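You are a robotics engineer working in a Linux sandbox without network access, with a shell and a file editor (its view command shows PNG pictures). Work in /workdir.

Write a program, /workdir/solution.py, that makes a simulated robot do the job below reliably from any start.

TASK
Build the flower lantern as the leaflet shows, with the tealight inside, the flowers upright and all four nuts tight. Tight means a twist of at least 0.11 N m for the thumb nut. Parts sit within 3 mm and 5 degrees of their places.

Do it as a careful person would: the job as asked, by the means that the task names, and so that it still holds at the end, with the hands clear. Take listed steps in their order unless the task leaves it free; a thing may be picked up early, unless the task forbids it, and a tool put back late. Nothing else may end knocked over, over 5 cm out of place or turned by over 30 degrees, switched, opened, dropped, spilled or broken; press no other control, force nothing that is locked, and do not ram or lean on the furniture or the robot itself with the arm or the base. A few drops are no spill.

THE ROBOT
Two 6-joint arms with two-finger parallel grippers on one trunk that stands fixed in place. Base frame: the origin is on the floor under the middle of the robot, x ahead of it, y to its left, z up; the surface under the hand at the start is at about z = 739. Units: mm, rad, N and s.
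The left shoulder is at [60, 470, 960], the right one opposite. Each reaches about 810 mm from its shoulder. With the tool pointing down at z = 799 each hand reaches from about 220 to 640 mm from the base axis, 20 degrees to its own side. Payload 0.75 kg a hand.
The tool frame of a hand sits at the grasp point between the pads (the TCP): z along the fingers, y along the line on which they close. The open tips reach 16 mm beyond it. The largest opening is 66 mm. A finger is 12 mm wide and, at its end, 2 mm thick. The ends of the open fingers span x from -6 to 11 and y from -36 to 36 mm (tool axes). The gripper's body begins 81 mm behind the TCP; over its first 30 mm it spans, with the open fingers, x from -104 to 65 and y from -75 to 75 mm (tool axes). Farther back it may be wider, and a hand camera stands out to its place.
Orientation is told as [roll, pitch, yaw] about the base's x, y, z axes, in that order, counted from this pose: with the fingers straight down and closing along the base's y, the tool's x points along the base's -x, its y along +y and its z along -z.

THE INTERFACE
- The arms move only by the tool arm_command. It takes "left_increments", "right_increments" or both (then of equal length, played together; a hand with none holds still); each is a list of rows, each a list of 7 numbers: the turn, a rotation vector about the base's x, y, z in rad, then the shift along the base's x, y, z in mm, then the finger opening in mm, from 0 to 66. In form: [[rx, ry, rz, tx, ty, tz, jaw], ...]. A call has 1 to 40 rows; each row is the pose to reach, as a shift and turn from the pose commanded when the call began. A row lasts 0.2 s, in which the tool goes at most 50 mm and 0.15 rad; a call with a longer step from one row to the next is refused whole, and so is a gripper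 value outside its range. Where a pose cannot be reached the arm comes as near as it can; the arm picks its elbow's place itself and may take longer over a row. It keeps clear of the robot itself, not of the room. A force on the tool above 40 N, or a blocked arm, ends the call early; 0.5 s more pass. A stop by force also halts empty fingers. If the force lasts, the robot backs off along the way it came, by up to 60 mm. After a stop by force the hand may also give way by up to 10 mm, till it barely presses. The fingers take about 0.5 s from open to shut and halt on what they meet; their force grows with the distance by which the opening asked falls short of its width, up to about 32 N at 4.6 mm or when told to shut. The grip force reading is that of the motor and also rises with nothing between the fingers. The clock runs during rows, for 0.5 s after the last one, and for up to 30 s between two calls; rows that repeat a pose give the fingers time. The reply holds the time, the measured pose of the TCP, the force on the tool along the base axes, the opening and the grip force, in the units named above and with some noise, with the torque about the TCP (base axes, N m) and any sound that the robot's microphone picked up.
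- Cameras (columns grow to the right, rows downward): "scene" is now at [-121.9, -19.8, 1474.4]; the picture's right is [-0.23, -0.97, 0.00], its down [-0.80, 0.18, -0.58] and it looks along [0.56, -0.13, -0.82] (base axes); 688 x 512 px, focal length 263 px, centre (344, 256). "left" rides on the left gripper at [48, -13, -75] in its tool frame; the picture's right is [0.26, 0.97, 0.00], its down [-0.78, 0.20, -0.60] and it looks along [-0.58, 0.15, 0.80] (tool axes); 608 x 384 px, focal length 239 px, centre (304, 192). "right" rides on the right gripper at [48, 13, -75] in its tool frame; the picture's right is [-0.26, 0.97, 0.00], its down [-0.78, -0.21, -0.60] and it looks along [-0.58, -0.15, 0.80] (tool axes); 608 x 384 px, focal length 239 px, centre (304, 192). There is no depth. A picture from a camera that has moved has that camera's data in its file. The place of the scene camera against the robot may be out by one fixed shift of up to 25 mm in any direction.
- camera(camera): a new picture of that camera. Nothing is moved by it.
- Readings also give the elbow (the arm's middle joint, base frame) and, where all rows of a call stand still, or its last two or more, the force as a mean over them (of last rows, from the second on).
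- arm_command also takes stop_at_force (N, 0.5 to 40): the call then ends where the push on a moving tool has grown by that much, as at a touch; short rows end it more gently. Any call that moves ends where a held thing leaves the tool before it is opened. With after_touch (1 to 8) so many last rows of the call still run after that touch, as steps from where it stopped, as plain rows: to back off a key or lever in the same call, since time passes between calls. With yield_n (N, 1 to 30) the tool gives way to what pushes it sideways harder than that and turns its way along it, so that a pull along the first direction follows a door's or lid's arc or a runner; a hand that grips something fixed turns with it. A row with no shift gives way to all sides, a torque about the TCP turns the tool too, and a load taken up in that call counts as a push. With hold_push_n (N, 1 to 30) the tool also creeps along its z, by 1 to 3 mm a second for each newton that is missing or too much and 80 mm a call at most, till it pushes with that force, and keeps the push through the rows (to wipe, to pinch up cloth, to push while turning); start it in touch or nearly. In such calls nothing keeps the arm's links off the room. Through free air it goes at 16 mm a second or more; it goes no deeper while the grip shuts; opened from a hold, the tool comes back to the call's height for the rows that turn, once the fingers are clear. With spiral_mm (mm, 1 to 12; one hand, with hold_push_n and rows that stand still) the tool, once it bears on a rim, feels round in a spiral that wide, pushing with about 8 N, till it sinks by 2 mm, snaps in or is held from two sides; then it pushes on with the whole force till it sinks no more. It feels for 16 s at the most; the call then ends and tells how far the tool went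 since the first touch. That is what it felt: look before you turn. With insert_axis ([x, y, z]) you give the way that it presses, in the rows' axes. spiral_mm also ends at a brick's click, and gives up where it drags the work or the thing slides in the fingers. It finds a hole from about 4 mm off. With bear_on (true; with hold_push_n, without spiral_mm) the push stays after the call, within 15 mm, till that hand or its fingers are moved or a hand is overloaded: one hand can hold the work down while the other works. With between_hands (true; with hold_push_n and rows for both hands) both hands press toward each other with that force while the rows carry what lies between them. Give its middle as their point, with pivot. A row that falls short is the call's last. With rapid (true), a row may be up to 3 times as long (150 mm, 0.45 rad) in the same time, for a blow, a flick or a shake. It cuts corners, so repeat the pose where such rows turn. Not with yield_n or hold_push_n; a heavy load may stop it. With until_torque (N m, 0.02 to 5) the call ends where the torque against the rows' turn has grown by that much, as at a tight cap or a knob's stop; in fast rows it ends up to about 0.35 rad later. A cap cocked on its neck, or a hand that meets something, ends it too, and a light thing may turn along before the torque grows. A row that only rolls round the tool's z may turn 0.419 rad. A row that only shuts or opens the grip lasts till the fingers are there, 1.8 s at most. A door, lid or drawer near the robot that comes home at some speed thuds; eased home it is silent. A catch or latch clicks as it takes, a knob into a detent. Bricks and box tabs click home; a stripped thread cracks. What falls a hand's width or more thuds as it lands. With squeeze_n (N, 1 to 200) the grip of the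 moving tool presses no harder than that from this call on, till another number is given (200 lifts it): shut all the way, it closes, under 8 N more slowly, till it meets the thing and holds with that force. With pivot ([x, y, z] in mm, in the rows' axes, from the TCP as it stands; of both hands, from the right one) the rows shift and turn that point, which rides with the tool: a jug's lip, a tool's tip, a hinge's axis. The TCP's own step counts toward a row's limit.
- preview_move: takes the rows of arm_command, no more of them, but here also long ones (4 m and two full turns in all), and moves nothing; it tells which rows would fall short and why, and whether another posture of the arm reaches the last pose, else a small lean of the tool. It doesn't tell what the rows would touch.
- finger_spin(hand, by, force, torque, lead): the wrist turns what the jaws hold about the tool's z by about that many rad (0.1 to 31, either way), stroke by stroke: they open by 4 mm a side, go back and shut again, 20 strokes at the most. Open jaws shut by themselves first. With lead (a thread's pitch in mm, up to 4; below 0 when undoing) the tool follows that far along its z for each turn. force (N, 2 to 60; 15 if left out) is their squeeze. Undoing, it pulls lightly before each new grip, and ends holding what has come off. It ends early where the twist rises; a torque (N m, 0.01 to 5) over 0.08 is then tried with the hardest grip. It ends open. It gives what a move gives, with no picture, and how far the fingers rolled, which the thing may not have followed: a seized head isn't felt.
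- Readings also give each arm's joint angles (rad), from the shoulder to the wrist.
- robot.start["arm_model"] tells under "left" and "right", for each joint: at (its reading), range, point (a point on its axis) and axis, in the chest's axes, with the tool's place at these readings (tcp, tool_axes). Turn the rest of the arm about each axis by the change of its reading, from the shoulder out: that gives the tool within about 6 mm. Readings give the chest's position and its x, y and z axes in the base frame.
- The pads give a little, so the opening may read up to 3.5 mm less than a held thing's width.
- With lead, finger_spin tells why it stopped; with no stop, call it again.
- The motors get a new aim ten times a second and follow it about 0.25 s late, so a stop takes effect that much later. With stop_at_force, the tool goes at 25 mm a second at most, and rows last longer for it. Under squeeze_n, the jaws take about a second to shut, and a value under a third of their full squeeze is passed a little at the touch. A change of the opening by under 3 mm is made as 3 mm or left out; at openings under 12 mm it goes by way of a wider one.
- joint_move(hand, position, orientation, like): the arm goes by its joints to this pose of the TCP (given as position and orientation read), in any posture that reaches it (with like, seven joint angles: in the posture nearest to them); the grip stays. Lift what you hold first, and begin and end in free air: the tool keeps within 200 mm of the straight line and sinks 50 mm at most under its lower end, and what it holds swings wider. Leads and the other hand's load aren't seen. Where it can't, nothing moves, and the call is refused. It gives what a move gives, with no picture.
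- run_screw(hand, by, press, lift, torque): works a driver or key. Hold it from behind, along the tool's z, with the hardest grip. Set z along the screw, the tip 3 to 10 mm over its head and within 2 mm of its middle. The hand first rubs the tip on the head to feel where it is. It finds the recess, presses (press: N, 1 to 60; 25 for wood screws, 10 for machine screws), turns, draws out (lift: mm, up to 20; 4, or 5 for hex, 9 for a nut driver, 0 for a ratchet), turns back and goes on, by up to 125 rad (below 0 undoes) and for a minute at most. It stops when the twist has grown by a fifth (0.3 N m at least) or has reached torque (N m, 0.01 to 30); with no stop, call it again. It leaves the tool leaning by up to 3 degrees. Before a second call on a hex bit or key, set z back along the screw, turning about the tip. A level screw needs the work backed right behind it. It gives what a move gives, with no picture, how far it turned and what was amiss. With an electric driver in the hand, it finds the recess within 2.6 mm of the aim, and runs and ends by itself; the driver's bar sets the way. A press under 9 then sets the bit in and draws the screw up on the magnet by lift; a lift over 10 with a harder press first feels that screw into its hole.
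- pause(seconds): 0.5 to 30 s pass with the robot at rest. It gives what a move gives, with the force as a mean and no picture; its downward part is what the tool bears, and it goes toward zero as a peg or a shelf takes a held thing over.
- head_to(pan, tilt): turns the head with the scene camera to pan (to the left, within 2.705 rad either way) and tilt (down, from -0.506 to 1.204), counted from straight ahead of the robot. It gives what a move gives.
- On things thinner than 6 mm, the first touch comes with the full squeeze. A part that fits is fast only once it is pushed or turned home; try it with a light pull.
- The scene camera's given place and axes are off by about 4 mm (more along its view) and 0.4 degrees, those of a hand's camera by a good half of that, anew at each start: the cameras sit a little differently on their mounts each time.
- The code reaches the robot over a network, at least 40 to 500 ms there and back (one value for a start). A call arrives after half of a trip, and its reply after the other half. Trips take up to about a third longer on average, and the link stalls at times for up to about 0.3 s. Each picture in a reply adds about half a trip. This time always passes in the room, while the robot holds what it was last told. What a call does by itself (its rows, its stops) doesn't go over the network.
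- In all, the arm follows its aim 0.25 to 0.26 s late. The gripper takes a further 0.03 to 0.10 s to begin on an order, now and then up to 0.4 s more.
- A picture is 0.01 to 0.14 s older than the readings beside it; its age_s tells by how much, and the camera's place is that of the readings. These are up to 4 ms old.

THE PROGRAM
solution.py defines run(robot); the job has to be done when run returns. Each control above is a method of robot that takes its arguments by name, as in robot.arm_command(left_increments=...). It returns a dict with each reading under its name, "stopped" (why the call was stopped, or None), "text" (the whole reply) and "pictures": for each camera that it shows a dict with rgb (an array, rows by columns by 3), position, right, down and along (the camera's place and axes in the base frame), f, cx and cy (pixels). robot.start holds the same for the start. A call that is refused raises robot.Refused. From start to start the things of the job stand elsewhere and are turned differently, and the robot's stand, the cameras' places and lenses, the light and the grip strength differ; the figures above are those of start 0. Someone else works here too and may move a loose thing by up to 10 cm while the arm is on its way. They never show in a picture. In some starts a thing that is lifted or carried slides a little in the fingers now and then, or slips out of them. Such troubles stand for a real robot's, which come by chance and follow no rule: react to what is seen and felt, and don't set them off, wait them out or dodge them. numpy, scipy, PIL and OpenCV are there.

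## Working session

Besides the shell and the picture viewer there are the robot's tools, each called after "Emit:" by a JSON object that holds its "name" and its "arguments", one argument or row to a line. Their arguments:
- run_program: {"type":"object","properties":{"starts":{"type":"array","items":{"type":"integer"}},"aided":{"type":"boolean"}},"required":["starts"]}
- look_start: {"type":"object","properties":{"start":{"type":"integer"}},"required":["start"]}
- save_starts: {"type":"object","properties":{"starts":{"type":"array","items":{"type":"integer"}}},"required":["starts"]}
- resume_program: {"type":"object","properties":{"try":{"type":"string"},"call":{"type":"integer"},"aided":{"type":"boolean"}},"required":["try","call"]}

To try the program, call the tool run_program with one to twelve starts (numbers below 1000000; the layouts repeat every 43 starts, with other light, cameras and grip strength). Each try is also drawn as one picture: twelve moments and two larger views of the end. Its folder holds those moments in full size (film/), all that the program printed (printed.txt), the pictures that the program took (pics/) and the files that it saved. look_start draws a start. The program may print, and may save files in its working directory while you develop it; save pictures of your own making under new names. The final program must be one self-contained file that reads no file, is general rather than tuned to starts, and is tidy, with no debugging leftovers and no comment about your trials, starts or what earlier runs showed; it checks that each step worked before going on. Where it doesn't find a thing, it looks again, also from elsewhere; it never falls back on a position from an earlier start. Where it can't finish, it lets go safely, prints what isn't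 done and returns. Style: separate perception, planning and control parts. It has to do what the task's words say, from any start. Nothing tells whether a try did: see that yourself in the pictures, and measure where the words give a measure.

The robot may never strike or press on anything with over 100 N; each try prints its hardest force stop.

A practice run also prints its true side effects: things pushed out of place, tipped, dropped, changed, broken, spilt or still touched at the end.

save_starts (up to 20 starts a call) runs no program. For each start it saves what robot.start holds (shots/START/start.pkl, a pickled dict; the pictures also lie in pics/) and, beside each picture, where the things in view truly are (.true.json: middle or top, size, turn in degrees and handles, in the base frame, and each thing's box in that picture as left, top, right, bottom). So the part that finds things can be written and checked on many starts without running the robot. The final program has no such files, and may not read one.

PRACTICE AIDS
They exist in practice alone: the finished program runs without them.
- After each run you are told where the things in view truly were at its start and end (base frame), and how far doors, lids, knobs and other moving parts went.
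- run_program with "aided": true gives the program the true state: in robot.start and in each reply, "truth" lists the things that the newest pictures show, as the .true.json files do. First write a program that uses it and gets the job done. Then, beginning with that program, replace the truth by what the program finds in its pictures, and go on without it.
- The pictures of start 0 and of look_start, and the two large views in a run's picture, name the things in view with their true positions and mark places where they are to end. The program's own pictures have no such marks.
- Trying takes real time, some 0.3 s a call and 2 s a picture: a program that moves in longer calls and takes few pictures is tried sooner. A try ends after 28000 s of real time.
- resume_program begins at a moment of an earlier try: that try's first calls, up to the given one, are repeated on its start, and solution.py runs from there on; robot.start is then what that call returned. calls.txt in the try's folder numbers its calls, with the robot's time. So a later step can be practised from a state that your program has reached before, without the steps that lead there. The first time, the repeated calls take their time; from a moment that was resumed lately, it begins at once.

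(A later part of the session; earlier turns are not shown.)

```bash
cd /workdir; cat dev/p3_calib.py dev/p4_fit.py
```

```text
# ======================================================================================
# Perception: pictures and self-calibration
# ======================================================================================

def camera_pose(picture):
    u, _, vt = np.linalg.svd(np.array([picture["right"], picture["down"], picture["along"]], float).T)
    return pose(picture["position"], u @ vt)


class View:
    """A picture of a hand's camera, with the arm's posture when it was taken."""

    def __init__(self, picture, side, kinematics, opening):
        self.rgb = np.asarray(picture["rgb"], np.uint8)
        self.f = picture["f"]
        self.centre = np.array([picture["cx"], picture["cy"]]) - 0.5
        self.side, self.kinematics, self.opening = side, kinematics, opening
        self.joints = kinematics.solve(camera_pose(picture) @ inverse(kinematics.mount))
        self.balance = np.ones(3)
        self.locate()

    def locate(self):
        self.tool = self.kinematics.true_tool(self.joints)
        self.camera = self.tool @ self.kinematics.camera_in_tool()
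        self.eye = self.camera[:3, 3]

    def moved_to(self, tool):
        """The view's geometry with the tool at another pose."""
        view = copy.copy(self)
        view.free, view.tool, view.camera = self.free, tool, tool @ self.kinematics.camera_in_tool()
        view.eye = view.camera[:3, 3]
        return view

    def project(self, points):
        """Pixels of points, and how far they lie along the view."""
        local = (points - self.eye) @ self.camera[:3, :3]
        depth = local[..., 2]
        return local[..., :2] / np.maximum(depth, 1.0)[..., None] * self.f + self.centre, depth

    def shows(self, point):
        pixel, depth = self.project(point)
        return depth > 40 and sample(self.free, pixel[None, None], cv2.INTER_NEAREST)[0, 0] > 0

    def rays(self, pixels):
        flat = (np.asarray(pixels, float) - self.centre) / self.f
        return unit(np.concatenate([flat, np.ones(flat.shape[:-1] + (1,))], -1) @ self.camera[:3, :3].T)

    def uncovered(self, margin=5):
        """The pixels that the hand's own fingers leave free."""
        mask = np.ones(self.rgb.shape[:2], np.uint8)
        for sign in (-1, 1):
            pixels, depth = self.project(apply(self.tool, finger_corners(self.opening, sign)))
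            cv2.fillConvexPoly(mask, cv2.convexHull(pixels[depth > 8].round().astype(np.int32)), 0)
        return cv2.erode(mask, np.ones((2 * margin + 1,) * 2), borderValue=0)

    def tints(self):
        """Logarithms of red over green and of green over blue, and the brightness."""
        r, g, b = (cv2.GaussianBlur(self.rgb, (0, 0), 0.6).astype(np.float32) * self.balance + 4).transpose(2, 0, 1)
        return np.log(r / g), np.log(g / b), (r + g + b) / 3

    def colours(self):
        """How well each pixel fits each of COLOURS, from 0 to 255."""
        warm, yellow, bright = self.tints()
        red = warm - 0.55 * yellow
        above = lambda value, level, soft: np.clip(0.5 + (value - level) / soft, 0, 1)
        maps = (above(red, 0.10, 0.08) * above(yellow, 0.03, 0.08) * above(-bright, -175, 30),
                above(red, 0.13, 0.08) * above(-yellow, -0.07, 0.08) * above(bright, 45, 20),
                above(red, 0.10, 0.08),
                above(yellow, 0.80, 0.20) * above(-red, 0.04, 0.10),
                above(-np.hypot(warm, yellow), -0.2, 0.1) * above(bright, 90, 40),
                above(-abs(red), -0.09, 0.06) * above(-abs(yellow - 0.47), -0.24, 0.08) * above(bright, 60, 20),
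                np.ones_like(red))
        return (255 * np.array(maps)).astype(np.uint8)

    def free(self):
        return self.uncovered()


def feature_tracks(views, masks):
    """Points of the room that several views show: lists of (view's index, pixel)."""
    sift = cv2.SIFT_create(1500, contrastThreshold=0.012, enable_precise_upscale=True)
    pixels, descriptors = [], []
    for view, mask in zip(views, masks):
        keys, d = sift.detectAndCompute(cv2.cvtColor(view.rgb, cv2.COLOR_RGB2GRAY), mask.astype(np.uint8))
        pixels.append(np.array([k.pt for k in keys]).reshape(-1, 2))
        descriptors.append(None if len(keys) < 10 else np.sqrt(d / d.sum(1, keepdims=True)))
    parent = {}

    def root(a):
        while parent.setdefault(a, a) != a:
            a = parent[a]
        return a

    for i, j in itertools.combinations(range(len(views)), 2):
        if descriptors[i] is None or descriptors[j] is None:
            continue
        likeness = descriptors[i] @ descriptors[j].T
        rows = np.arange(len(likeness))
        best, second = np.argpartition(-likeness, 1, axis=1)[:, :2].T
        distinct = 1 - likeness[rows, best] < 0.6 * (1 - likeness[rows, second])
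        a = rows[distinct & (likeness.argmax(0)[best] == rows)]
        if len(a) < 12:
            continue
        flat = [(pixels[k][n] - views[k].centre) / views[k].f for k, n in ((i, a), (j, best[a]))]
        _, agree = cv2.findEssentialMat(*flat, np.eye(3), cv2.RANSAC, 0.995, 0.9 / views[i].f, 300)
        if agree is not None and agree.sum() >= 11:
            for n in a[agree[:, 0] > 0]:
                parent[root((i, n))] = root((j, best[n]))
    groups = {}
    for key in list(parent):
        groups.setdefault(root(key), []).append(key)
    return [[(i, pixels[i][n]) for i, n in group] for group in groups.values()
            if len({i for i, _ in group}) == len(group)]


def triangulate(eyes, rays):
    across = np.eye(3) - rays[:, :, None] * rays[:, None, :]
    return np.linalg.solve(across.sum(0) + 1e-9 * np.eye(3), np.einsum("nij,nj->i", across, eyes))


def calibrate(views, masks):
    """Finds both arms' errors by bundle adjustment. Returns the points of the room that it used."""
    arms = {view.side: view.kinematics for view in views}
    size = len(Kinematics.ERROR_SPREAD)
    first = {side: size * k for k, side in enumerate(arms)}
    points, seen = [], []
    for track in feature_tracks(views, masks):
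        eyes = np.array([views[i].eye for i, _ in track])
        rays = np.array([views[i].rays(pixel) for i, pixel in track])
        point = triangulate(eyes, rays)
        if ((rays @ rays.T).min() < np.cos(0.12) and np.linalg.norm(point - eyes, axis=1).min() > 100
                and (unit(point - eyes) * rays).sum(1).min() > np.cos(0.15)):
            seen += [(i, len(points), *((pixel - views[i].centre) / views[i].f)) for i, pixel in track]
            points.append(point)
    if len(points) < 60:
        raise Trouble("too few features to calibrate the arms")
    points, seen = np.array(points), np.array(seen)
    of_view, of_point, measured = seen[:, 0].astype(int), seen[:, 1].astype(int), seen[:, 2:]
    firmness = np.tile(Kinematics.ERROR_SPREAD, len(arms)) ** -2.0
    for step in range(30):
        slopes = np.zeros((len(views), 6, len(firmness)))
        for view, slope in zip(views, slopes):
            view.locate()
            for k, nudge in enumerate(1e-5 * np.eye(size)):
                nudged = view.kinematics.true_camera(view.joints, view.kinematics.errors + nudge)
                slope[:, first[view.side] + k] = difference(nudged, view.camera) / 1e-5
        cameras = np.array([view.camera for view in views])[of_view]
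        lever = points[of_point] - cameras[:, :3, 3]
        local = np.einsum("nji,nj->ni", cameras[:, :3, :3], lever)
        depth = np.maximum(local[:, 2:], 20.0)
        miss = (local[:, :2] / depth - measured) * views[0].f
        by_local = np.concatenate([np.tile(np.eye(2), (len(miss), 1, 1)), -(local[:, :2] / depth)[..., None]], 2)
        by_point = by_local * (views[0].f / depth)[..., None] @ cameras[:, :3, :3].transpose(0, 2, 1)
        by_error = np.concatenate([-by_point, np.cross(by_point, lever[:, None])], 2) @ slopes[of_view]
        distance = np.linalg.norm(miss, axis=1)
        weight = 1 / (1 + (distance / max(0.6, 12 * 0.8 ** step)) ** 2) / 0.4 ** 2
        own = np.tile(np.eye(3) / 200.0 ** 2, (len(points), 1, 1))
        mixed, pull = np.zeros((len(points), len(firmness), 3)), np.zeros((len(points), 3))
        np.add.at(own, of_point, np.einsum("n,nki,nkj->nij", weight, by_point, by_point))
        np.add.at(mixed, of_point, np.einsum("n,nki,nkj->nij", weight, by_error, by_point))
        np.add.at(pull, of_point, -np.einsum("n,nki,nk->ni", weight, by_point, miss))
        flat, flat_weight = by_error.reshape(-1, len(firmness)), np.repeat(weight, 2)
        errors = np.concatenate([arm.errors for arm in arms.values()])
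        own = np.linalg.inv(own)
        carried = mixed @ own
        change = np.linalg.solve(
            flat.T * flat_weight @ flat + np.diag(firmness) - np.einsum("pik,pjk->ij", carried, mixed, optimize=True),
            -flat.T @ (flat_weight * miss.ravel()) - firmness * errors - np.einsum("pik,pk->i", carried, pull))
        points += np.einsum("pij,pj->pi", own, pull - change @ mixed)
        for side, arm in arms.items():
            arm.errors = arm.errors + change[first[side]:first[side] + size]
    for view in views:
        view.locate()
    if np.median(distance) > 1.0:
        raise Trouble("the arms could not be calibrated")
    return points[np.bincount(of_point, distance < 1.0) >= 3]


# ======================================================================================
# Perception: fitting a shape to the edges in pictures
# ======================================================================================

HUE_STRESSED = 2 * np.eye(3) - np.ones((3, 3)) / 3  # so that shadows count for less


def spread_of(shift, turn):
    """Covariance of a pose from the deviations along and about the three axes."""
    return np.diag(np.r_[np.broadcast_to(shift, 3), np.broadcast_to(turn, 3)] ** 2.0)


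def carried(spread, lever):
    """The covariance of a pose whose origin lies by lever from that of the given one."""
    transfer = np.eye(6)
    transfer[:3, 3:] = np.cross(np.eye(3), lever).T
    return transfer @ spread @ transfer.T


class Fit:
    """A fitted pose and its covariance; support is the share of the expected edges that was
    found, and seen is their length in pixels."""

    def __init__(self, T, spread, support=0.0, seen=0.0):
        self.pose, self.spread, self.support, self.seen = T, spread, support, seen


def sample(image, pixels, interpolation=cv2.INTER_LINEAR):
    pixels = pixels.astype(np.float32)
    return cv2.remap(image, pixels[..., 0], pixels[..., 1], interpolation, borderMode=cv2.BORDER_REPLICATE)


def expected_edges(shape, T, view, others, held):
    """Where the view should show edges of the shape at T (in the tool's frame if it is held):
    pixels, normals, colours, whether they are outline, lengths, and slopes by a step of T."""
    frame = view.tool if held else np.eye(4)
    world = frame @ T
    eye = apply(inverse(world), view.eye)
    points, along, outward, colours = shape.outline(eye)
    pixels, depth = view.project(apply(world, points))
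    keep = (depth > 30) & (sample(view.free, pixels[None], cv2.INTER_NEAREST)[0] > 0)
    keep[keep] = ~shape.hides(points[keep], eye)
    for other in others:
        if keep.any():
            into = inverse(other.pose)
            keep[keep] = ~other.shape.hides(apply(into @ world, points[keep]), apply(into, view.eye))
    points, along, outward, colours, pixels, depth = (a[keep] for a in (points, along, outward, colours, pixels, depth))
    way = view.project(apply(world, points + along))[0] - pixels
    normals = unit(way) @ [[0, 1], [-1, 0]]
    aside = ((view.project(apply(world, points + outward))[0] - pixels) * normals).sum(1)
    normals[aside < 0] *= -1
    slant = -(normals * (pixels - view.centre)).sum(1) / view.f
    by_shift = np.c_[normals, slant] * (view.f / depth)[:, None] @ view.camera[:3, :3].T @ frame[:3, :3]
    slopes = np.c_[by_shift, np.cross(points @ T[:3, :3].T, by_shift)]
    return pixels, normals, colours, outward.any(1), np.linalg.norm(way, axis=1) * shape.spacing, slopes


def edges_across(view, pixels, normals, colours, is_outline, reach, count):
    """Offsets and strengths of the likeliest edges along each normal."""
    offsets = np.arange(-reach - 1.5, reach + 1.6, 0.5)
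    places = pixels[:, None] + offsets[:, None] * normals[:, None]
    along = (normals @ [[0, 1], [-1, 0]])[:, None]
    image = view.rgb.astype(np.float32)
    profile = sum(sample(image, places + k * along, cv2.INTER_CUBIC) for k in (-0.9, 0, 0.9)) / 3
    change = np.linalg.norm((profile[:, 2:] - profile[:, :-2]) @ HUE_STRESSED, axis=2)
    own = np.zeros(places.shape[:2])
    for colour in np.unique(colours):
        own[colours == colour] = sample(view.colours[colour], places[colours == colour]) / 255
    before, here, after = change[:, 1:-3], change[:, 2:-2], change[:, 3:-1]
    contrast = here / (profile[:, 3:-3].mean(2) + 25)
    inner, outer = own[:, :-6], own[:, 6:]
    plain = (colours == COLOURS.index("any"))[:, None]
    suits = np.where(is_outline[:, None], inner * (1 - 0.5 * outer * ~plain), 0.6 * np.maximum(inner, outer))
    strengths = contrast ** 2 / (contrast ** 2 + 0.15 ** 2) * (0.1 + 0.9 * suits) * ((here >= before) & (here > after))
    strengths *= sample(view.free, places[:, 3:-3], cv2.INTER_NEAREST)
    peaks = offsets[3:-3] + 0.25 * (before - after) / np.minimum(before - 2 * here + after, -1e-6)
    best = np.argsort(-strengths, axis=1)[:, :count]
    return np.take_along_axis(peaks, best, 1), np.take_along_axis(strengths, best, 1)


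def group_edges(members, T, view, others, held):
    """expected_edges of several parts whose poses are given in the frame T."""
    placed, rows = [Part(member.shape, T @ member.pose) for member in members], []
    for part in placed:
        *row, slopes = expected_edges(part.shape, part.pose, view, [*others, *(p for p in placed if p is not part)], held)
        slopes[:, 3:] += np.cross(part.pose[:3, 3] - T[:3, 3], slopes[:, :3])
        rows.append((*row, slopes))
    return [np.concatenate(column) for column in zip(*rows)]


def fit_shape(shape, guess, spread, views, others=(), held=False, riders=()):
    """The pose near the guess at which the edges of the shape, and of the parts that ride on it,
    lie best on those in the views.

    A seventh unknown, by how many pixels outlines seem too wide, is fitted along.
    """
    members = [Part(shape, np.eye(4)), *riders]
    prior = np.zeros((7, 7))
    prior[:6, :6], prior[6, 6] = spread + 1e-10 * np.eye(6), 0.2 ** 2
    firmness, T = np.linalg.inv(prior), guess
    for wide in (True, False, False):
        rows = []
        for view in views:
            pixels, normals, colours, is_outline, lengths, slopes = group_edges(members, T, view, others, held)
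            if len(pixels) >= 8:
                doubt = np.sqrt(np.percentile((slopes @ spread * slopes).sum(1), 90))
                reach = np.clip(round(2.5 * doubt), 3, 28) if wide else 3
                lengths = np.minimum(lengths, 3.0)
                rows.append((np.c_[slopes, is_outline], lengths, lengths / max(6.0, lengths.sum() / 80), np.full(len(pixels), reach),
                             *edges_across(view, pixels, normals, colours, is_outline, reach, 5 if wide else 3)))
        if not rows:
            return Fit(guess, spread)
        slopes, lengths, weights, reach, peaks, strengths = (np.concatenate(column) for column in zip(*rows))
        back = np.r_[difference(guess, T), 0]
        steps, blurs = np.zeros((1, 7)), (0.9, 0.7, 0.6, 0.6)

        def matches(blur):
            misses = peaks.astype(np.float32) - (steps @ slopes.T).astype(np.float32)[..., None]
            return strengths.astype(np.float32) * np.exp(-0.5 * np.minimum((misses / np.float32(blur)) ** 2, 50))

        def best(blur, count):
            gain = np.log1p(matches(blur).max(2) / 0.2) @ weights
            return steps[np.argsort(0.5 * ((steps - back) @ firmness * (steps - back)).sum(1) - gain)[:count]]

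        if wide:
            blur = max(1.0, np.median(reach) / 6)
            draws = np.random.default_rng(0).normal(size=(int(np.clip(4e5 / len(peaks), 60, 40 * np.median(reach))), 7))
            steps = np.vstack([steps, 1.2 * draws @ np.linalg.cholesky(prior).T])
            steps, blurs = best(blur, 10), np.geomspace(blur, 0.7, 8)
        for blur in blurs:
            shares = matches(blur)
            shares = shares / (shares.sum(2, keepdims=True) + 0.15) * (weights / (0.6 * blur) ** 2)[:, None]
            normal = (slopes.T * shares.sum(2)[:, None]) @ slopes + firmness
            steps = np.linalg.solve(normal, ((shares * peaks).sum(2) @ slopes + firmness @ back)[..., None])[..., 0]
        steps = best(0.7, 1)
        T = moved(T, steps[0, :6])
    found = np.minimum(matches(0.8)[0].max(1) / 0.4, 1)
    counts = lengths * (0.4 + 0.6 * slopes[:, 6])
    return Fit(T, np.linalg.inv(normal[0])[:6, :6], found @ counts / counts.sum(), lengths.sum())


def fit_held(shape, held, view, pivoted=False):
    """Fits a part in the tool's frame; between the pads it may have slid down, or turned if it was pushed."""
    pads = np.array([2.0, 0.0, 8.0])
    down = unit(-view.tool[2, :3] * [1, 0, 1])
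    spread = spread_of([0.5, 0.3, 0.5], [0.004, 0.03 if pivoted else 0.003 if shape is NUT else 0.015, 0.004 if shape is PANE else 0.02])
    spread[:3, :3] += 2.5 ** 2 * np.outer(down, down)
    best = None
    for turn, slide in itertools.product((0, -0.1, 0.1, -0.2, 0.2) if pivoted else (0,), (0, 6, 12)):
        guess = pose(pads + slide * down, rot_y(turn)) @ pose(-pads) @ held
        fit = fit_shape(shape, guess, carried(spread, guess[:3, 3] - pads), [view], held=True)
        if best is None or fit.support > best.support + 0.08:
            best = fit
        if best.support > 0.9:
            break
    return best
```

```bash
cd /workdir; cat dev/p5_world.py dev/p5z_find.py dev/det.py dev/svload.py dev/views.py dev/lib.py
```

```text
# ======================================================================================
# What is known of the bench
# ======================================================================================

RACK = Shape("rack", "tan", 4.0, 2).block((52, 18, 13)).finish()
POST_TOP = POCKET_FLOOR + POST_HEIGHT

# Where the parts belong, in the base's frame, in the leaflet's order.
SEATS = {
    TEALIGHT: [pose(UP * BASE_TOP)],
    POST: [pose(place + UP * POCKET_FLOOR) for place in ROD_PLACES],
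    PANE: [standing(0, 0, BASE_TOP, k * np.pi / 2) @ pose((0, 40, 0)) for k in range(4)],
    ROOF: [pose(UP * POST_TOP)],
    NUT: [pose(place + UP * (POST_TOP + ROOF_PLATE)) for place in ROD_PLACES],
}
# How far above its seat a part first meets what guides it there.
ENTRY = {TEALIGHT: RING_TOP - BASE_TOP, POST: ROD_TOP - POCKET_FLOOR, PANE: POST_TOP - BASE_TOP,
         ROOF: ROD_TOP - POST_TOP, NUT: ROD_TOP - POST_TOP - ROOF_PLATE}


class Part:
    """A thing at its pose; seat is its number among SEATS once it is built in."""

    def __init__(self, shape, T):
        self.shape, self.pose, self.seat = shape, T, None

    @property
    def middle(self):
        return apply(self.pose, self.shape.middle)

    @property
    def skin(self):
        return apply(self.pose, self.shape.skin)


class Bench:
    """The board, the parts and the panes' racks."""

    def __init__(self, board):
        self.board = board  # the pose of the middle of its top
        self.level = board[2, 3]
        self.parts, self.racks = [], []

    @property
    def base(self):
        return self.loose(BASE)[0]

    def loose(self, shape=None):
        return [part for part in self.parts if shape in (None, part.shape) and part.seat is None]

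    def built(self, shape=None):
        return [part for part in self.parts if shape in (None, part.shape) and part.seat is not None]

    def lantern(self):
        return [self.base, *self.built()]

    def open_seats(self, shape):
        return [k for k in range(len(SEATS[shape])) if k not in [part.seat for part in self.built(shape)]]

    def seat_pose(self, shape, seat):
        return self.base.pose @ SEATS[shape][seat]

    def others(self, *parts):
        return [part for part in self.parts + self.racks if part not in parts]

    def move_base(self, T):
        change = T @ inverse(self.base.pose)
        for part in self.lantern():
            part.pose = change @ part.pose

    def beyond_edge(self, points):
        """How far points lie outside the board's outline."""
        return (abs(apply(inverse(self.board), points)[..., :2]) - BOARD_SIZE[:2] / 2).max(-1)

    def outward(self, point):
        """The direction in which the board's nearest edge faces."""
        local = apply(inverse(self.board), point)[:2]
        axis = np.argmax(abs(local) - BOARD_SIZE[:2] / 2)
        return self.board[:3, axis] * np.sign(local[axis])

    def height_over_ground(self, points):
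        """The distance of points from the board or the table."""
        over = points[..., 2] - self.level
        return np.minimum(np.maximum(over, self.beyond_edge(points)), over + BOARD_SIZE[2])

    def ceiling(self):
        """The height above which all is clear."""
        return max([self.level + ROD_TOP] + [part.pose[2, 3] + part.shape.height for part in self.built()]) + 18


# ======================================================================================
# Perception: finding the board and the parts
# ======================================================================================

TABLE = 739.0


def white_balance(views):
    """The gains that make the pale, nearly grey things in one camera's views neutral."""
    pixels = np.vstack([view.rgb[::4, ::4][view.free[::4, ::4] > 0] for view in views]).astype(np.float32)
    pixels = pixels[(pixels.min(1) > 90) & (pixels.max(1) < 250)]
    gains = np.ones(3, np.float32)
    for allowed in (0.25, 0.12, 0.08):
        tints = np.diff(np.log(pixels * gains), axis=1)
        pale = np.median(pixels[np.linalg.norm(tints, axis=1) < allowed], 0)
        gains = 188 / pale
    return gains


class Votes:
    """How far the views agree that each point of a grid has each colour."""

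    def __init__(self, views, low, high, step):
        self.step = step
        self.points = np.mgrid[tuple(slice(a, b, step) for a, b in zip(low, high))].transpose(3, 1, 2, 0).astype(np.float32)
        self.shares = np.zeros((len(COLOURS), *self.points.shape[:3]), np.float32)
        weights = np.full(self.points.shape[:3], 0.3, np.float32)
        for view in views:
            colours = view.colours
            for level, points in enumerate(self.points):
                pixels, depth = view.project(points)
                weight = sample(view.free, pixels, cv2.INTER_NEAREST) * (depth > 60) * np.clip(300 / depth.clip(1), 0, 1.5) ** 2
                weights[level] += weight
                for shares, colour in zip(self.shares, colours[:-1]):
                    shares[level] += weight * sample(colour, pixels) / 255
        self.shares /= weights

    def match(self, shape, axes, foot):
        """For each place of the grid's plan, how well the shape fits there with these axes and
        with its origin at the height foot."""
        middle = axes @ shape.middle
        half = int(shape.bound / self.step) + 3
        plan = np.mgrid[-half:half + 1, -half:half + 1, 0:1][..., 0].transpose(1, 2, 0) * self.step
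        inner, outer = np.zeros((2, *self.points.shape[1:3]))
        counts = np.full(2, 1e-6)
        for shares, height in zip(self.shares[COLOURS.index(shape.colour)], self.points[:, 0, 0, 2]):
            if abs(height - foot - middle[2]) < shape.bound + 10:
                local = (plan + middle * [1, 1, 0] + UP * (height - foot)) @ axes
                outside = np.min([outside_by(planes, local) for planes in shape.solids], 0)
                for k, (total, mask) in enumerate(((inner, outside < 0.4), (outer, (outside > 5) & (outside < 11) & (height > foot)))):
                    if mask.any():
                        total += cv2.filter2D(shares, -1, mask.astype(np.float32), borderType=cv2.BORDER_CONSTANT)
                        counts[k] += mask.sum()
        return inner / counts[0] - 0.8 * outer / counts[1]

    def forget(self, part):
        """Takes out the votes that a known part accounts for."""
        near = np.linalg.norm(self.points - part.middle, axis=-1) < part.shape.bound + 8
        local = apply(inverse(part.pose), self.points[near])
        margin = 12 if part.shape is BASE else 5
        near[near] = np.min([outside_by(planes, local) for planes in part.shape.solids], 0) < margin
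        self.shares[:, near] = 0

    def candidates(self, shape, attitudes, count):
        """The best (score, pose) of the shape over the (axes, foot) given, no two at one place."""
        scores = np.array([self.match(shape, axes, foot) for axes, foot in attitudes])
        best, found = scores.max(0), []
        for _ in range(count):
            i, j = np.unravel_index(best.argmax(), best.shape)
            axes, foot = attitudes[scores[:, i, j].argmax()]
            place = self.points[0, i, j]
            found.append((best[i, j], pose([*(place - axes @ shape.middle)[:2], foot], axes)))
            best[np.linalg.norm(self.points[0] - place, axis=-1) < max(15, 0.7 * shape.radius)] = -1
        return found


def find_board(views):
    """The pose of the middle of the board's top."""
    votes = Votes(views, (100, -600, TABLE + 5), (800, 600, TABLE + 6), 5.0)
    guess = votes.candidates(BOARD, [(rot_z(yaw), TABLE) for yaw in np.arange(-0.3, 0.31, 0.03)], 1)[0][1]
    fit = fit_shape(BOARD, guess, spread_of([6, 6, 3], [0.01, 0.01, 0.02]), views)
    if fit.support < 0.3:
        raise Trouble("the board was not found")
    return fit.pose @ pose(UP * BOARD_SIZE[2])


FLAME = Shape("flame", "gold", 2.0, 0).drum(3.5, 12).finish()
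FLAME_FOOT = TEALIGHT_HEIGHT + 3


def resting(shape, axes, ground):
    """The height of the origin of a shape that lies on the ground with these axes."""
    return ground - (shape.skin @ axes[2]).min()


def flat_guesses(shape, votes, bench, count, fallen):
    """Lists of likely poses of a part with flat sides."""
    step = 10 / shape.bound
    turns = [rot_z(yaw) for yaw in np.arange(0, 2 * np.pi / shape.turns, 0.4 if shape is POST else step)]
    if fallen:
        turns += [rot_z(yaw) @ rot_x(np.pi / 2) for yaw in np.arange(0, np.pi, step) if shape in (POST, PANE)]
    attitudes = [(axes, resting(shape, axes, bench.level)) for axes in turns]
    return [(score, [T]) for score, T in votes.candidates(shape, attitudes, count)]


def round_guesses(shape, votes, bench, count):
    """Lists of likely poses of a nut or the tealight: upright, tipped over the board's edge, or on its side."""
    mark, anchor = (NUT, NUT.middle) if shape is NUT else (FLAME, FLAME.middle + UP * FLAME_FOOT)
    feet = bench.level + anchor[2] - mark.middle[2] - np.arange(0, 13 if shape is NUT else 25, 3)
    guesses = []
    for score, T in votes.candidates(mark, [(np.eye(3), foot) for foot in feet], count):
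        point = apply(T, mark.middle)
        turns = [np.eye(3)]
        if bench.beyond_edge(point) > -shape.radius:
            turns += [rot(lean * np.cross(UP, bench.outward(point))) for lean in (0.3, 0.55, 0.8)]
        turns += [rot(np.pi / 2 * out) for out in ring_directions(12)[:6 if shape is NUT else 12]]
        guesses.append((score, [pose(point - axes @ anchor, axes) for axes in turns]))
    return guesses


def nearest_views(views, point, count):
    """The views that show a point from nearest."""
    showing = [view for view in views if view.shows(point)]
    return sorted(showing, key=lambda view: np.linalg.norm(view.eye - point))[:count]


def find_parts(shape, count, views, votes, bench, fallen=False):
    """Adds up to count parts of the shape to the bench, and returns them."""
    guesses = (flat_guesses(shape, votes, bench, count + 2, fallen) if shape.turns
               else round_guesses(shape, votes, bench, count + 2))
    found = []
    for score, poses in guesses:
        if len(found) == count or score < 0.1:
            break
        near, best = nearest_views(views, apply(poses[0], shape.middle), 6), None
        for T in poses:
            lean = 0.03 if shape is PANE else 0.004 if shape.turns else 0.1
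            spread = spread_of([2.5, 2.5, 0.7 if shape.turns else 2], [lean, lean, 0.2 if shape is POST else 0.08])
            fit = fit_shape(shape, T, carried(spread, T[:3, 3] - apply(T, shape.middle)), near, bench.others())
            if best is None or fit.support > best.support + 0.02:
                best = fit
            if best.support > 0.6 and tilt_of(best.pose) < 0.15 and bench.beyond_edge(best.pose[:3, 3]) < -3:
                break
        log("  ", shape.name, "%.2f" % score, txt(best.pose @ pose(shape.middle)), "%.2f %d" % (best.support, best.seen), len(near))
        if best.support > 0.3:
            found.append(Part(shape, best.pose))
            bench.parts.append(found[-1])
            votes.forget(found[-1])
    return found
exec(open('/workdir/dev/svload.py').read())
NAMES={'lantern base':BASE,'battery tealight':TEALIGHT,'lantern roof':ROOF,'grooved post':POST,'flower pane':PANE,'thumb nut':NUT}
if '-q' in sys.argv: log=lambda *a:None
for n in [int(a) for a in sys.argv[1:] if a.isdigit()] or STARTS:
    K,V=survey_views(n); T=truth(n); t=time.time()
    B=find_board(V); level=standing(*B[:3,3],yaw_of(B))
    for k in K: K[k].stand=level@inverse(B)
    for v in V: v.locate()
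    b=[x for x in T if 'board' in x['name']][0]['centre']; print('== start',n,txt(B),b,'%.1fs'%(time.time()-t))
    S=level@inverse(standing(b[0],b[1],750.4)); bench=Bench(level)
    votes=Votes(V,B[:3,3]-[200,370,9],B[:3,3]+[200,370,90],4.0); tv=time.time()-t
    for sh,c in ((BASE,1),(ROOF,1),(POST,4),(PANE,4),(NUT,4),(TEALIGHT,1)):
        F=find_parts(sh,c,V,votes,bench); out=[]
        for p in F:
            x=min((x for x in T if NAMES.get(x['name']) is sh),key=lambda x:np.linalg.norm(apply(S,x['centre'])-p.middle))
            d=p.middle-apply(S,x['centre']); out.append('%.0f,%.0f,%.0f t%d/%d'%(*d,np.degrees(tilt_of(p.pose)),x['tilt'])+(' y%.0f'%np.degrees(wrap(yaw_of(p.pose)-np.radians(x['yaw']),2*np.pi/sh.turns)) if sh.turns else ''))
        print(' ',sh.name,len(F),'|'.join(out))
    print('  time %.1f %.1f'%(tv,time.time()-t))
exec(open('/workdir/dev/off.py').read())
from tab import truth
def survey_views(n):
    st,P=pickle.load(open('/workdir/dev/sv/%d.pkl'%n,'rb')); K={k:Arm(FakeRobot(st),k).kinematics for k in SIDES}
    V=[View(p,k,K[k],66) for k,p in P]
    for k in K:
        g=white_balance([v for v in V if v.side==k])
        for v in V:
            if v.side==k: v.balance=g
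    fn='/workdir/dev/sv/%d_cal.pkl'%n
    if not os.path.exists(fn):
        t=time.time(); pts=calibrate(V,[v.free for v in V]); print('cal %.1fs'%(time.time()-t),len(pts)); pickle.dump({k:K[k].errors for k in K},open(fn,'wb'))
    E=pickle.load(open(fn,'rb'))
    for k in K: K[k].errors=E[k]
    for v in V: v.locate()
    return K,V
STARTS=[0,4,6,9,11,12,15,23,24,40]
SURVEY=[(240,370,1000,0.1,0.3,0.2),(330,330,1000,0,0.2,-0.2),(430,340,980,0.1,-0.1,0.6),(530,300,965,0,-0.35,-0.3),(510,210,975,0.15,-0.3,0.5),(520,150,965,-0.35,-0.4,-0.9),(430,130,990,-0.35,-0.1,-1.6),
(400,200,950,0.05,0.15,-2.3),(290,130,1020,-0.25,0.1,-1.2),(250,130,980,-0.1,0.15,-0.3),(350,150,950,0.2,-0.2,0.5),(450,140,950,-0.15,-0.25,0.0),(400,300,1010,0,0.1,2.0)]
# dev helper: exec all parts
import glob,sys,os,pickle,time
sys.path.insert(0,'/workdir/dev')
for _f in sorted(glob.glob('/workdir/dev/p[0-9]*.py')): exec(compile(open(_f).read(),_f,'exec'))
from mont import mont
np.set_printoptions(precision=2,suppress=True,linewidth=200)
class Thing:
    def __init__(s,shape,T): s.shape=shape; s.pose=T
def show(view,shape,T,others=(),held=False,size=450,r=None,gamma=0.7,more=(),riders=()):
    px=group_edges([Part(shape,np.eye(4)),*riders],T,view,others,held)[0]
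    W=view.tool@T if held else T
    if len(px): c=(px.min(0)+px.max(0))/2; r=r or (px.max(0)-px.min(0)).max()/2+12
    else: c=view.project(W[:3,3])[0]; r=r or 80
    s=size/2/r; M=np.array([[s,0,size/2-c[0]*s],[0,s,size/2-c[1]*s]])
    im=cv2.warpAffine(view.rgb[...,::-1].copy(),M,(size,size),flags=cv2.INTER_CUBIC); im=((im/255.)**gamma*255).astype(np.uint8)
    for pts,col in [(px,(0,255,0))]+[(expected_edges(a,b,view,(),h)[0],(255,255,0)) for a,b,h in more]:
        for p in pts: cv2.circle(im,tuple(int(round(a*16)) for a in (p-c)*s+size/2),14,col,-1,cv2.LINE_AA,4)
    return im
def txt(T): return "(%.2f %.2f %.2f yaw %.2f tilt %.2f)"%(*T[:3,3],np.degrees(yaw_of(T)),np.degrees(tilt_of(T)))
def classpic(v):
    c=v.colours.astype(np.float32)/255; pal=np.array([[0,60,160],[255,80,255],[0,255,255],[255,255,255],[90,130,110]],np.float32)
    im=np.clip(np.tensordot(c[[0,1,3,4,5]].transpose(1,2,0),pal,1),0,255); im[v.free==0]*=0.4; return im.astype(np.uint8)
def mm(d): return (d*[1,1,1,1e3,1e3,1e3]).round(2)
log=print
```

```bash
cd /workdir; cat dev/p6_plan.py dev/p7_arm.py
```

```text
# ======================================================================================
# Planning
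# ======================================================================================

HAND_BLOCKS = (box((-25, 25), (-75, 75), (-100, -73)),     # the fingers' rail
               box((40, 65), (-33, 33), (-115, -72)),      # the camera
               box((-110, 65), (-28, 28), (-140, -93)),    # the brackets
               box((-35, 35), (-35, 35), (-240, -100)))    # the wrist
LEAST_JOINTS = np.array([-2.0, -1.6, 0.1, -2.6, 0.3, -2.9])
MOST_JOINTS = np.array([2.0, 1.15, 2.9, 2.6, 2.1, 2.9])
WRIST_REACH = 592.0
STAND_OFF = 45.0  # from where a thing is looked at before it is gripped


@functools.lru_cache
def hand_model(opening):
    """The planes of the hand's convex pieces, and points along their edges."""
    pieces = [finger_corners(opening, -1), finger_corners(opening, 1), *HAND_BLOCKS]
    return [convex(corners) for corners in pieces], np.vstack(pieces)


class Grip:
    """A way to hold a shape: the tool's pose in the shape's frame, and the width between the pads."""

    def __init__(self, point, in_tool, width, tilt, yaw=0.0, gap=9.0):
        self.tool = pose(point, tool_axes(0, -tilt, yaw)) @ pose(-np.array(in_tool, float))
        self.width, self.tilt = width, tilt
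        self.opening = min(FULL_OPENING, width + 2 * gap)


def tilts(least, most):
    return np.radians([t for t in (*range(-90, -10, 10), *range(-10, 30, 5), *range(30, 91, 10)) if least <= t <= most])


GRIPS = {
    POST: [Grip(UP * (POST_HEIGHT - 15), (2, 0, 6), POST_WIDTH, t) for t in tilts(-70, 70)],
    PANE: [Grip(UP * (PANE_HEIGHT - 12), (2, 0, 6), PANE_THICKNESS, t) for t in tilts(-30, 40)],
    ROOF: [Grip(UP * 22, (1, 0, 6), 2 * KNOB_RADIUS, t, yaw) for t in tilts(0, 30) for yaw in np.arange(4) * np.pi / 8],
    NUT: [Grip(UP * NUT_HEIGHT / 2, (0, 0, 12.5), 2 * NUT_RADIUS, t, gap=7) for t in tilts(-60, 60)],
    TEALIGHT: [Grip(UP * 15, (1.5, 0, 11), 2 * TEALIGHT_RADIUS, t) for t in tilts(-60, 60)],
}
MOST_TILT = {TEALIGHT: 0.1, POST: 0.6, PANE: 0.6, ROOF: 0.6, NUT: 0.0}  # of a grip to build in with


@functools.lru_cache
def symmetries(shape):
    """The poses at which a shape looks as it does at the origin."""
    count = shape.turns or 24
    turns = [standing(0, 0, 0, k * 2 * np.pi / count) for k in range(count)]
    if shape in (POST, NUT):
        turns += [pose(UP * shape.height, rot_x(np.pi)) @ turn for turn in turns]
    return np.array(turns)


def backed(T, distance):
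    return T @ pose((0, 0, -distance))


def wrist_distance(kinematics, tools):
    wrists = tools[..., :3, 3] - Kinematics.HAND * tools[..., :3, 2]
    return np.linalg.norm(wrists - apply(kinematics.stand, kinematics.shoulder), axis=-1)


def stretch_cost(distance):
    return np.where(distance < WRIST_REACH, (np.maximum(distance - 545, 0) / 25) ** 2, np.inf)


class Planner:
    """Chooses hands, grips, places and ways; a cost of infinity stands for impossible."""

    def __init__(self, bench, kinematics):
        self.bench, self.kinematics = bench, kinematics

    def clearance(self, T, opening, obstacles):
        """How far the hand at T stays from the obstacles' points, the ground and the leaflet."""
        solids, corners = hand_model(round(opening))
        corners = apply(T, corners)
        on_board = apply(inverse(self.bench.board), corners)
        behind = BOARD_SIZE[0] / 2 + 45 + 0.5 * on_board[:, 2].clip(0) - on_board[:, 0]
        least = min(behind.min(), 3 * self.bench.height_over_ground(corners).min())
        points = obstacles[(obstacles > corners.min(0) - 20).all(1) & (obstacles < corners.max(0) + 20).all(1)]
        if len(points):
            points = apply(inverse(T), points)
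            least = min(least, *(outside_by(planes, points).min() for planes in solids))
        return least

    def obstacles(self, *without):
        return np.vstack([part.skin for part in self.bench.others(*without)])

    def posture_cost(self, side, T):
        q = self.kinematics[side].reading_for(T)
        if q is None or (q < LEAST_JOINTS).any() or (q > MOST_JOINTS).any():
            return np.inf
        return 0.15 * q[5] ** 2 + 0.3 * q[3] ** 2

    def best_tool(self, side, tools, lift, opening, obstacles, back=0.0):
        """The cheapest of the tool poses, each also to be reached raised by lift and backed by back."""
        kinematics, lifted = self.kinematics[side], tools.copy()
        lifted[:, 2, 3] += lift
        lean = np.arccos(np.clip(-tools[:, 2, 2], -1, 1))
        costs = stretch_cost(np.max([wrist_distance(kinematics, T) for T in (tools, lifted, backed(tools, back))], 0))
        costs = costs + np.where(lean < 1.1, (lean / 0.4) ** 2, np.inf)
        best = np.inf, None
        for k in np.argsort(costs):
            if costs[k] >= best[0]:
                break
            cost = costs[k] + max(self.posture_cost(side, T) for T in (tools[k], lifted[k]))
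            if cost < best[0]:
                room = min(self.clearance(backed(tools[k], d), opening, obstacles) for d in {0, back / 2, back})
                cost += (6 / room) ** 2 if room > 1.5 else np.inf
                if cost < best[0]:
                    best = cost, tools[k]
        return best

    def taking(self, side, part, grip, obstacles):
        """The cost of taking a part with a grip, and the tool's pose for it."""
        tools = part.pose @ symmetries(part.shape) @ grip.tool
        return self.best_tool(side, tools, 25, grip.opening, obstacles, STAND_OFF)

    def putting(self, side, shape, places, held, width, lift, obstacles):
        """The cost of putting a shape, at held in the tool's frame, on the best of the places."""
        upright = [turn for turn in symmetries(shape) if turn[2, 2] > 0]
        tools = np.array([place @ turn @ inverse(held) for place in places for turn in upright])
        return self.best_tool(side, tools, lift, width + 5, obstacles)

    def building(self, side, shape, seat, held, width, obstacles):
        place = raised(self.bench.seat_pose(shape, seat), 5 * (shape is NUT))
        return self.putting(side, shape, [place], held, width, ENTRY[shape] + 12, obstacles)

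    def building_grips(self, shape, seats):
        """The (cost, side, grip, seat) with which the shape can be built in."""
        obstacles = self.obstacles()
        options = [(self.building(side, shape, seat, inverse(grip.tool), grip.width, obstacles)[0], side, grip, seat)
                   for side in SIDES for grip in GRIPS[shape] if abs(grip.tilt) <= MOST_TILT[shape] for seat in seats]
        return sorted((option for option in options if option[0] < np.inf), key=lambda option: option[0])

    def direct(self, parts, options):
        """The cheapest (part, side, grip, seat) that builds in one of the parts, or None."""
        best = np.inf, None
        for part in parts:
            obstacles, tried = self.obstacles(part), set()
            for cost, side, grip, seat in options:
                if cost < best[0] and (side, grip) not in tried:
                    tried.add((side, grip))
                    cost += self.taking(side, part, grip, obstacles)[0]
                    if cost < best[0]:
                        best = cost, (part, side, grip, seat)
        return best[1]

    def lowest(self, T, load):
        """The height of the lowest point of the hand and of load, points in its frame."""
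        return apply(T, np.vstack([hand_model(round(FULL_OPENING))[1], load]))[:, 2].min()

    def aloft(self, side, T, load):
        """T raised over all on the bench, and drawn toward the shoulder as far as that needs."""
        kinematics = self.kinematics[side]
        T = raised(T, max(0, self.bench.ceiling() - self.lowest(T, load)))
        inward = unit((kinematics.shoulder - T[:3, 3] + Kinematics.HAND * T[:3, 2]) * [1, 1, 0])
        while wrist_distance(kinematics, T) > WRIST_REACH + 4:
            T = shifted(T, 2 * inward)
        return T

    def way(self, side, start, goal, load):
        """Tool poses that lead from start to goal: up, across and down, unless it is near."""
        step = difference(goal, start)
        if np.hypot(*step[:2]) < 12 and np.linalg.norm(step[3:]) < 0.12:
            return between(start, goal)
        kinematics = self.kinematics[side]
        up, over = (self.aloft(side, T, load) for T in (start, goal))
        a, b = (kinematics.reading_for(T) for T in (up, over))
        across = [self.aloft(side, kinematics.true_tool(q), load) for q in np.linspace(a, b, 2 + int(abs(b - a).max() / 0.15))]
        return between(start, up) + across[1:] + between(over, goal)


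# ======================================================================================
# Control: one arm
# ======================================================================================

class Arm:
    """Moves a tool to true poses, making up for the friction in the arm's joints."""

    # How far a joint's command must turn back before the joint follows.
    SLACK = np.array([0.0045, 0.030, 0.013, 0.007, 0.007, 0.007])

    def __init__(self, robot, side):
        self.robot, self.side = robot, side
        mount = inverse(self.read_pose(robot.start)) @ camera_pose(robot.start["pictures"][side])
        self.kinematics = Kinematics((60, 470 * SIDES[side], 960), mount)
        self.lead = np.zeros(6)  # where each command stands within that slack
        self.jaw = FULL_OPENING
        self.balance = np.ones(3)
        self.read(robot.start)
        self.order = self.read_pose(robot.start)  # the commanded pose

    def take_charge(self):
        """Commands the pose at which the tool is, so that the commanded pose is known exactly."""
        position, orientation = self.reply[self.side + "_position"], self.reply[self.side + "_orientation"]
        self.order = self.read_pose(self.reply)
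        self.read(self.robot.joint_move(hand=self.side, position=list(position), orientation=list(orientation)))

    def read_pose(self, reply):
        return pose(reply[self.side + "_position"], tool_axes(*reply[self.side + "_orientation"]))

    def read(self, reply):
        self.reply = reply
        self.joints = self.kinematics.solve(self.read_pose(reply))
        self.opening = reply[self.side + "_grip_width"]
        self.force = np.array(reply.get(self.side + "_mean force", reply[self.side + "_ft_force"]))

    @property
    def tool(self):
        return self.kinematics.true_tool(self.joints)

    def look(self):
        view = View(self.robot.camera(camera=self.side)["pictures"][self.side], self.side, self.kinematics, self.opening)
        view.balance = self.balance
        return view

    def postures(self, poses):
        postures = [self.kinematics.reading_for(T) for T in poses]
        if any(q is None for q in postures):
            raise Trouble(f"a pose is out of the {self.side} arm's reach")
        return postures

    def commands(self, postures, speed):
        """Commanded joint angles, row by row, that lead the joints through the postures."""
        stations, lead = [self.joints + self.lead], self.lead
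        for before, q in zip([self.joints, *postures], postures):
            lead = np.where(abs(q - before) > 4e-4, np.sign(q - before) * self.SLACK / 2, lead)
            stations.append(q + lead)
        fine = np.vstack([stations[0], *(np.linspace(a, b, 2 + int(abs(b - a).max() / 0.05))[1:]
                                         for a, b in zip(stations, stations[1:]))])
        tools = [self.kinematics.forward(q) for q in fine]
        steps = np.array([difference(b, a) for a, b in zip(tools, tools[1:])])
        cost = np.maximum(np.linalg.norm(steps[:, :3], axis=1) / (0.2 * speed), np.linalg.norm(steps[:, 3:], axis=1) / 0.135)
        reached = np.r_[0, np.cumsum(cost + 1e-9)]
        marks = np.linspace(0, reached[-1], int(reached[-1]) + 2)
        if len(marks) > 2:
            marks = np.insert(marks, -1, 0.25 * marks[-2] + 0.75 * marks[-1])
        return np.array([np.interp(marks, reached, column) for column in fine.T]).T

    def rows(self, commands):
        origin = self.kinematics.forward(commands[0])
        steps = [difference(self.kinematics.forward(q), origin) for q in commands[1:]]
        return [[*map(float, step[3:]), *map(float, step[:3]), float(self.jaw)] for step in steps]

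    def play(self, rows, **options):
        self.read(self.robot.arm_command(**{self.side + "_increments": rows}, **options))
        self.order = moved(self.order, np.r_[rows[-1][3:6], rows[-1][:3]])
        if self.reply["stopped"]:
            self.order, self.lead = self.read_pose(self.reply), np.zeros(6)
        return self.reply["stopped"]

    def send(self, commands, bearing=False, **options):
        """Plays the commands; bearing tells that the tool may press on something at their end."""
        for first in range(0, len(commands) - 1, 38):
            chunk, before = commands[first:first + 39], self.joints
            if self.play(self.rows(chunk), **options):
                break
            went, last = self.joints - before, chunk[-1] - chunk[max(len(chunk) - 3, 0)]
            self.lead = chunk[-1] - self.joints
            if not bearing:
                followed = (abs(went) > 0.004) & (went * last > 0)
                self.lead = np.where(followed, np.sign(went), np.clip(2 * self.lead / self.SLACK, -1, 1)) * self.SLACK / 2
        return self.reply["stopped"]

    def relax(self):
        """Takes back what the commands lie beyond the thing that the tool bears on."""
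        self.send(np.array([self.joints + self.lead, self.joints + np.clip(self.lead, -self.SLACK / 2, self.SLACK / 2) / 2]))

    def roll(self, angle, pace=0.4, **options):
        """Turns the wrist alone, by pace a row."""
        angles = np.linspace(0, angle, 2 + int(abs(angle) / pace))[1:]
        return self.play([[*map(float, a * self.order[:3, 2]), 0.0, 0.0, 0.0, float(self.jaw)] for a in angles], **options)

    def pass_through(self, postures, speed=200, **options):
        stopped = self.send(self.commands(postures, speed), **options)
        if stopped and not options:
            raise Trouble(f"the {self.side} arm was stopped: {stopped}")
        return stopped

    def line(self, T, speed=100, **options):
        return self.pass_through(self.postures(between(self.tool, T)), speed, **options)

    def stay(self, rows=1, **options):
        return self.send(np.tile(self.joints + self.lead, (rows + 1, 1)), **options)

    def set_jaw(self, opening, **options):
        self.jaw = float(np.clip(opening, 0, FULL_OPENING))
        self.stay(**options)

    def miss(self, T, point):
        """By what shift of the point (given in the tool's frame) and what turn the tool misses T."""
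        return difference(T @ pose(point), self.tool @ pose(point))

    def settle(self, T, point=(0, 0, 0), across=0.5, along=1.5, angle=0.012, tries=8):
        """Nudges the joints until the point lies within across (level) and along (in height) of its place."""
        allowed = np.array([across, across, along, angle, angle, angle])
        for _ in range(tries):
            miss = self.miss(T, point)
            if (np.hypot(*miss[:2]) < across) and (abs(miss) < allowed).all():
                return True
            self.nudge(miss, point, allowed)
        return False

    def nudge(self, miss, point, allowed):
        """One small step, preferring joints that need not turn back."""
        q = self.joints + self.kinematics.deviation(self.joints)
        slopes = self.kinematics.jacobian(q, apply(self.kinematics.forward(q), point)) / allowed[:, None]
        best = None
        for used in itertools.product((True, False), repeat=6):
            used, step = np.array(used), np.zeros(6)
            part = slopes[:, used]
            step[used] = np.linalg.solve(part.T @ part + np.eye(used.sum()) / 0.1 ** 2, part.T @ (miss / allowed))
            take_up = abs(np.sign(step) * self.SLACK / 2 - self.lead)
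            scatter = (0.1 * self.SLACK.clip(max=0.012) + 0.12 * take_up) * used * np.linalg.norm(slopes, axis=0)
            cost = ((slopes @ step - miss / allowed) ** 2).sum() + (scatter ** 2).sum()
            if used.any() and (best is None or cost < best[0]):
                best = cost, step
        step = best[1]
        start = self.joints + self.lead
        lead = np.where(step != 0, np.sign(step) * self.SLACK / 2, self.lead)
        goal = self.joints + step + lead
        self.send(np.linspace(start, goal, 2 + int(abs(goal - start).max() / 0.04)))

    def slopes(self, point):
        """How each joint shifts the point and turns the tool."""
        q = self.joints + self.kinematics.deviation(self.joints)
        return self.kinematics.jacobian(q, apply(self.kinematics.forward(q), point))

    def step(self, change):
        """Turns some joints; the others' commands go to the middle of their slack, where they rest."""
        lead = np.sign(change) * self.SLACK / 2
        if change[1] == 0:
            lead[1] = self.lead[1]
        start, goal = self.joints + self.lead, self.joints + change + lead
        self.send(np.linspace(start, goal, 2 + int(abs(goal - start).max() / 0.03)))

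    def aim(self, T, point, across=0.5, angle=0.025, tries=8):
        """Nudges waist and wrist until the shoulder alone would bring the point to its place at T."""
        allowed = np.array([across, across, 1.0, angle, angle, angle / 2])
        for k in range(tries + 1):
            slopes, miss = self.slopes(point), self.miss(T, point)
            sweep = slopes[:, 1] / slopes[2, 1]
            slopes, miss = (slopes - np.outer(sweep, slopes[2])) / allowed[:, None], (miss - sweep * miss[2]) / allowed
            self.trace.append(miss * allowed)
            if k == tries or (np.hypot(*miss[:2]) < 1 and abs(miss[5]) < 1):
                return k
            options = []
            for used in ([0], [3], [4], [0, 4], [3, 4], [], [0, 3, 4]):
                for used in (used, used + [5]):
                    change = np.zeros(6)
                    change[used] = np.linalg.lstsq(slopes[:, used], miss, rcond=None)[0]
                    options.append((((slopes @ change - miss) ** 2).sum() + 0.4 * len(used) + 9 * (not used), change))
            self.step(min(options, key=lambda option: option[0])[1])

    def sink(self, depth, point):
        """Lowers the point with the shoulder alone, which leads it steadily."""
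        self.step(np.eye(6)[1] * -depth / self.slopes(point)[2, 1])
```

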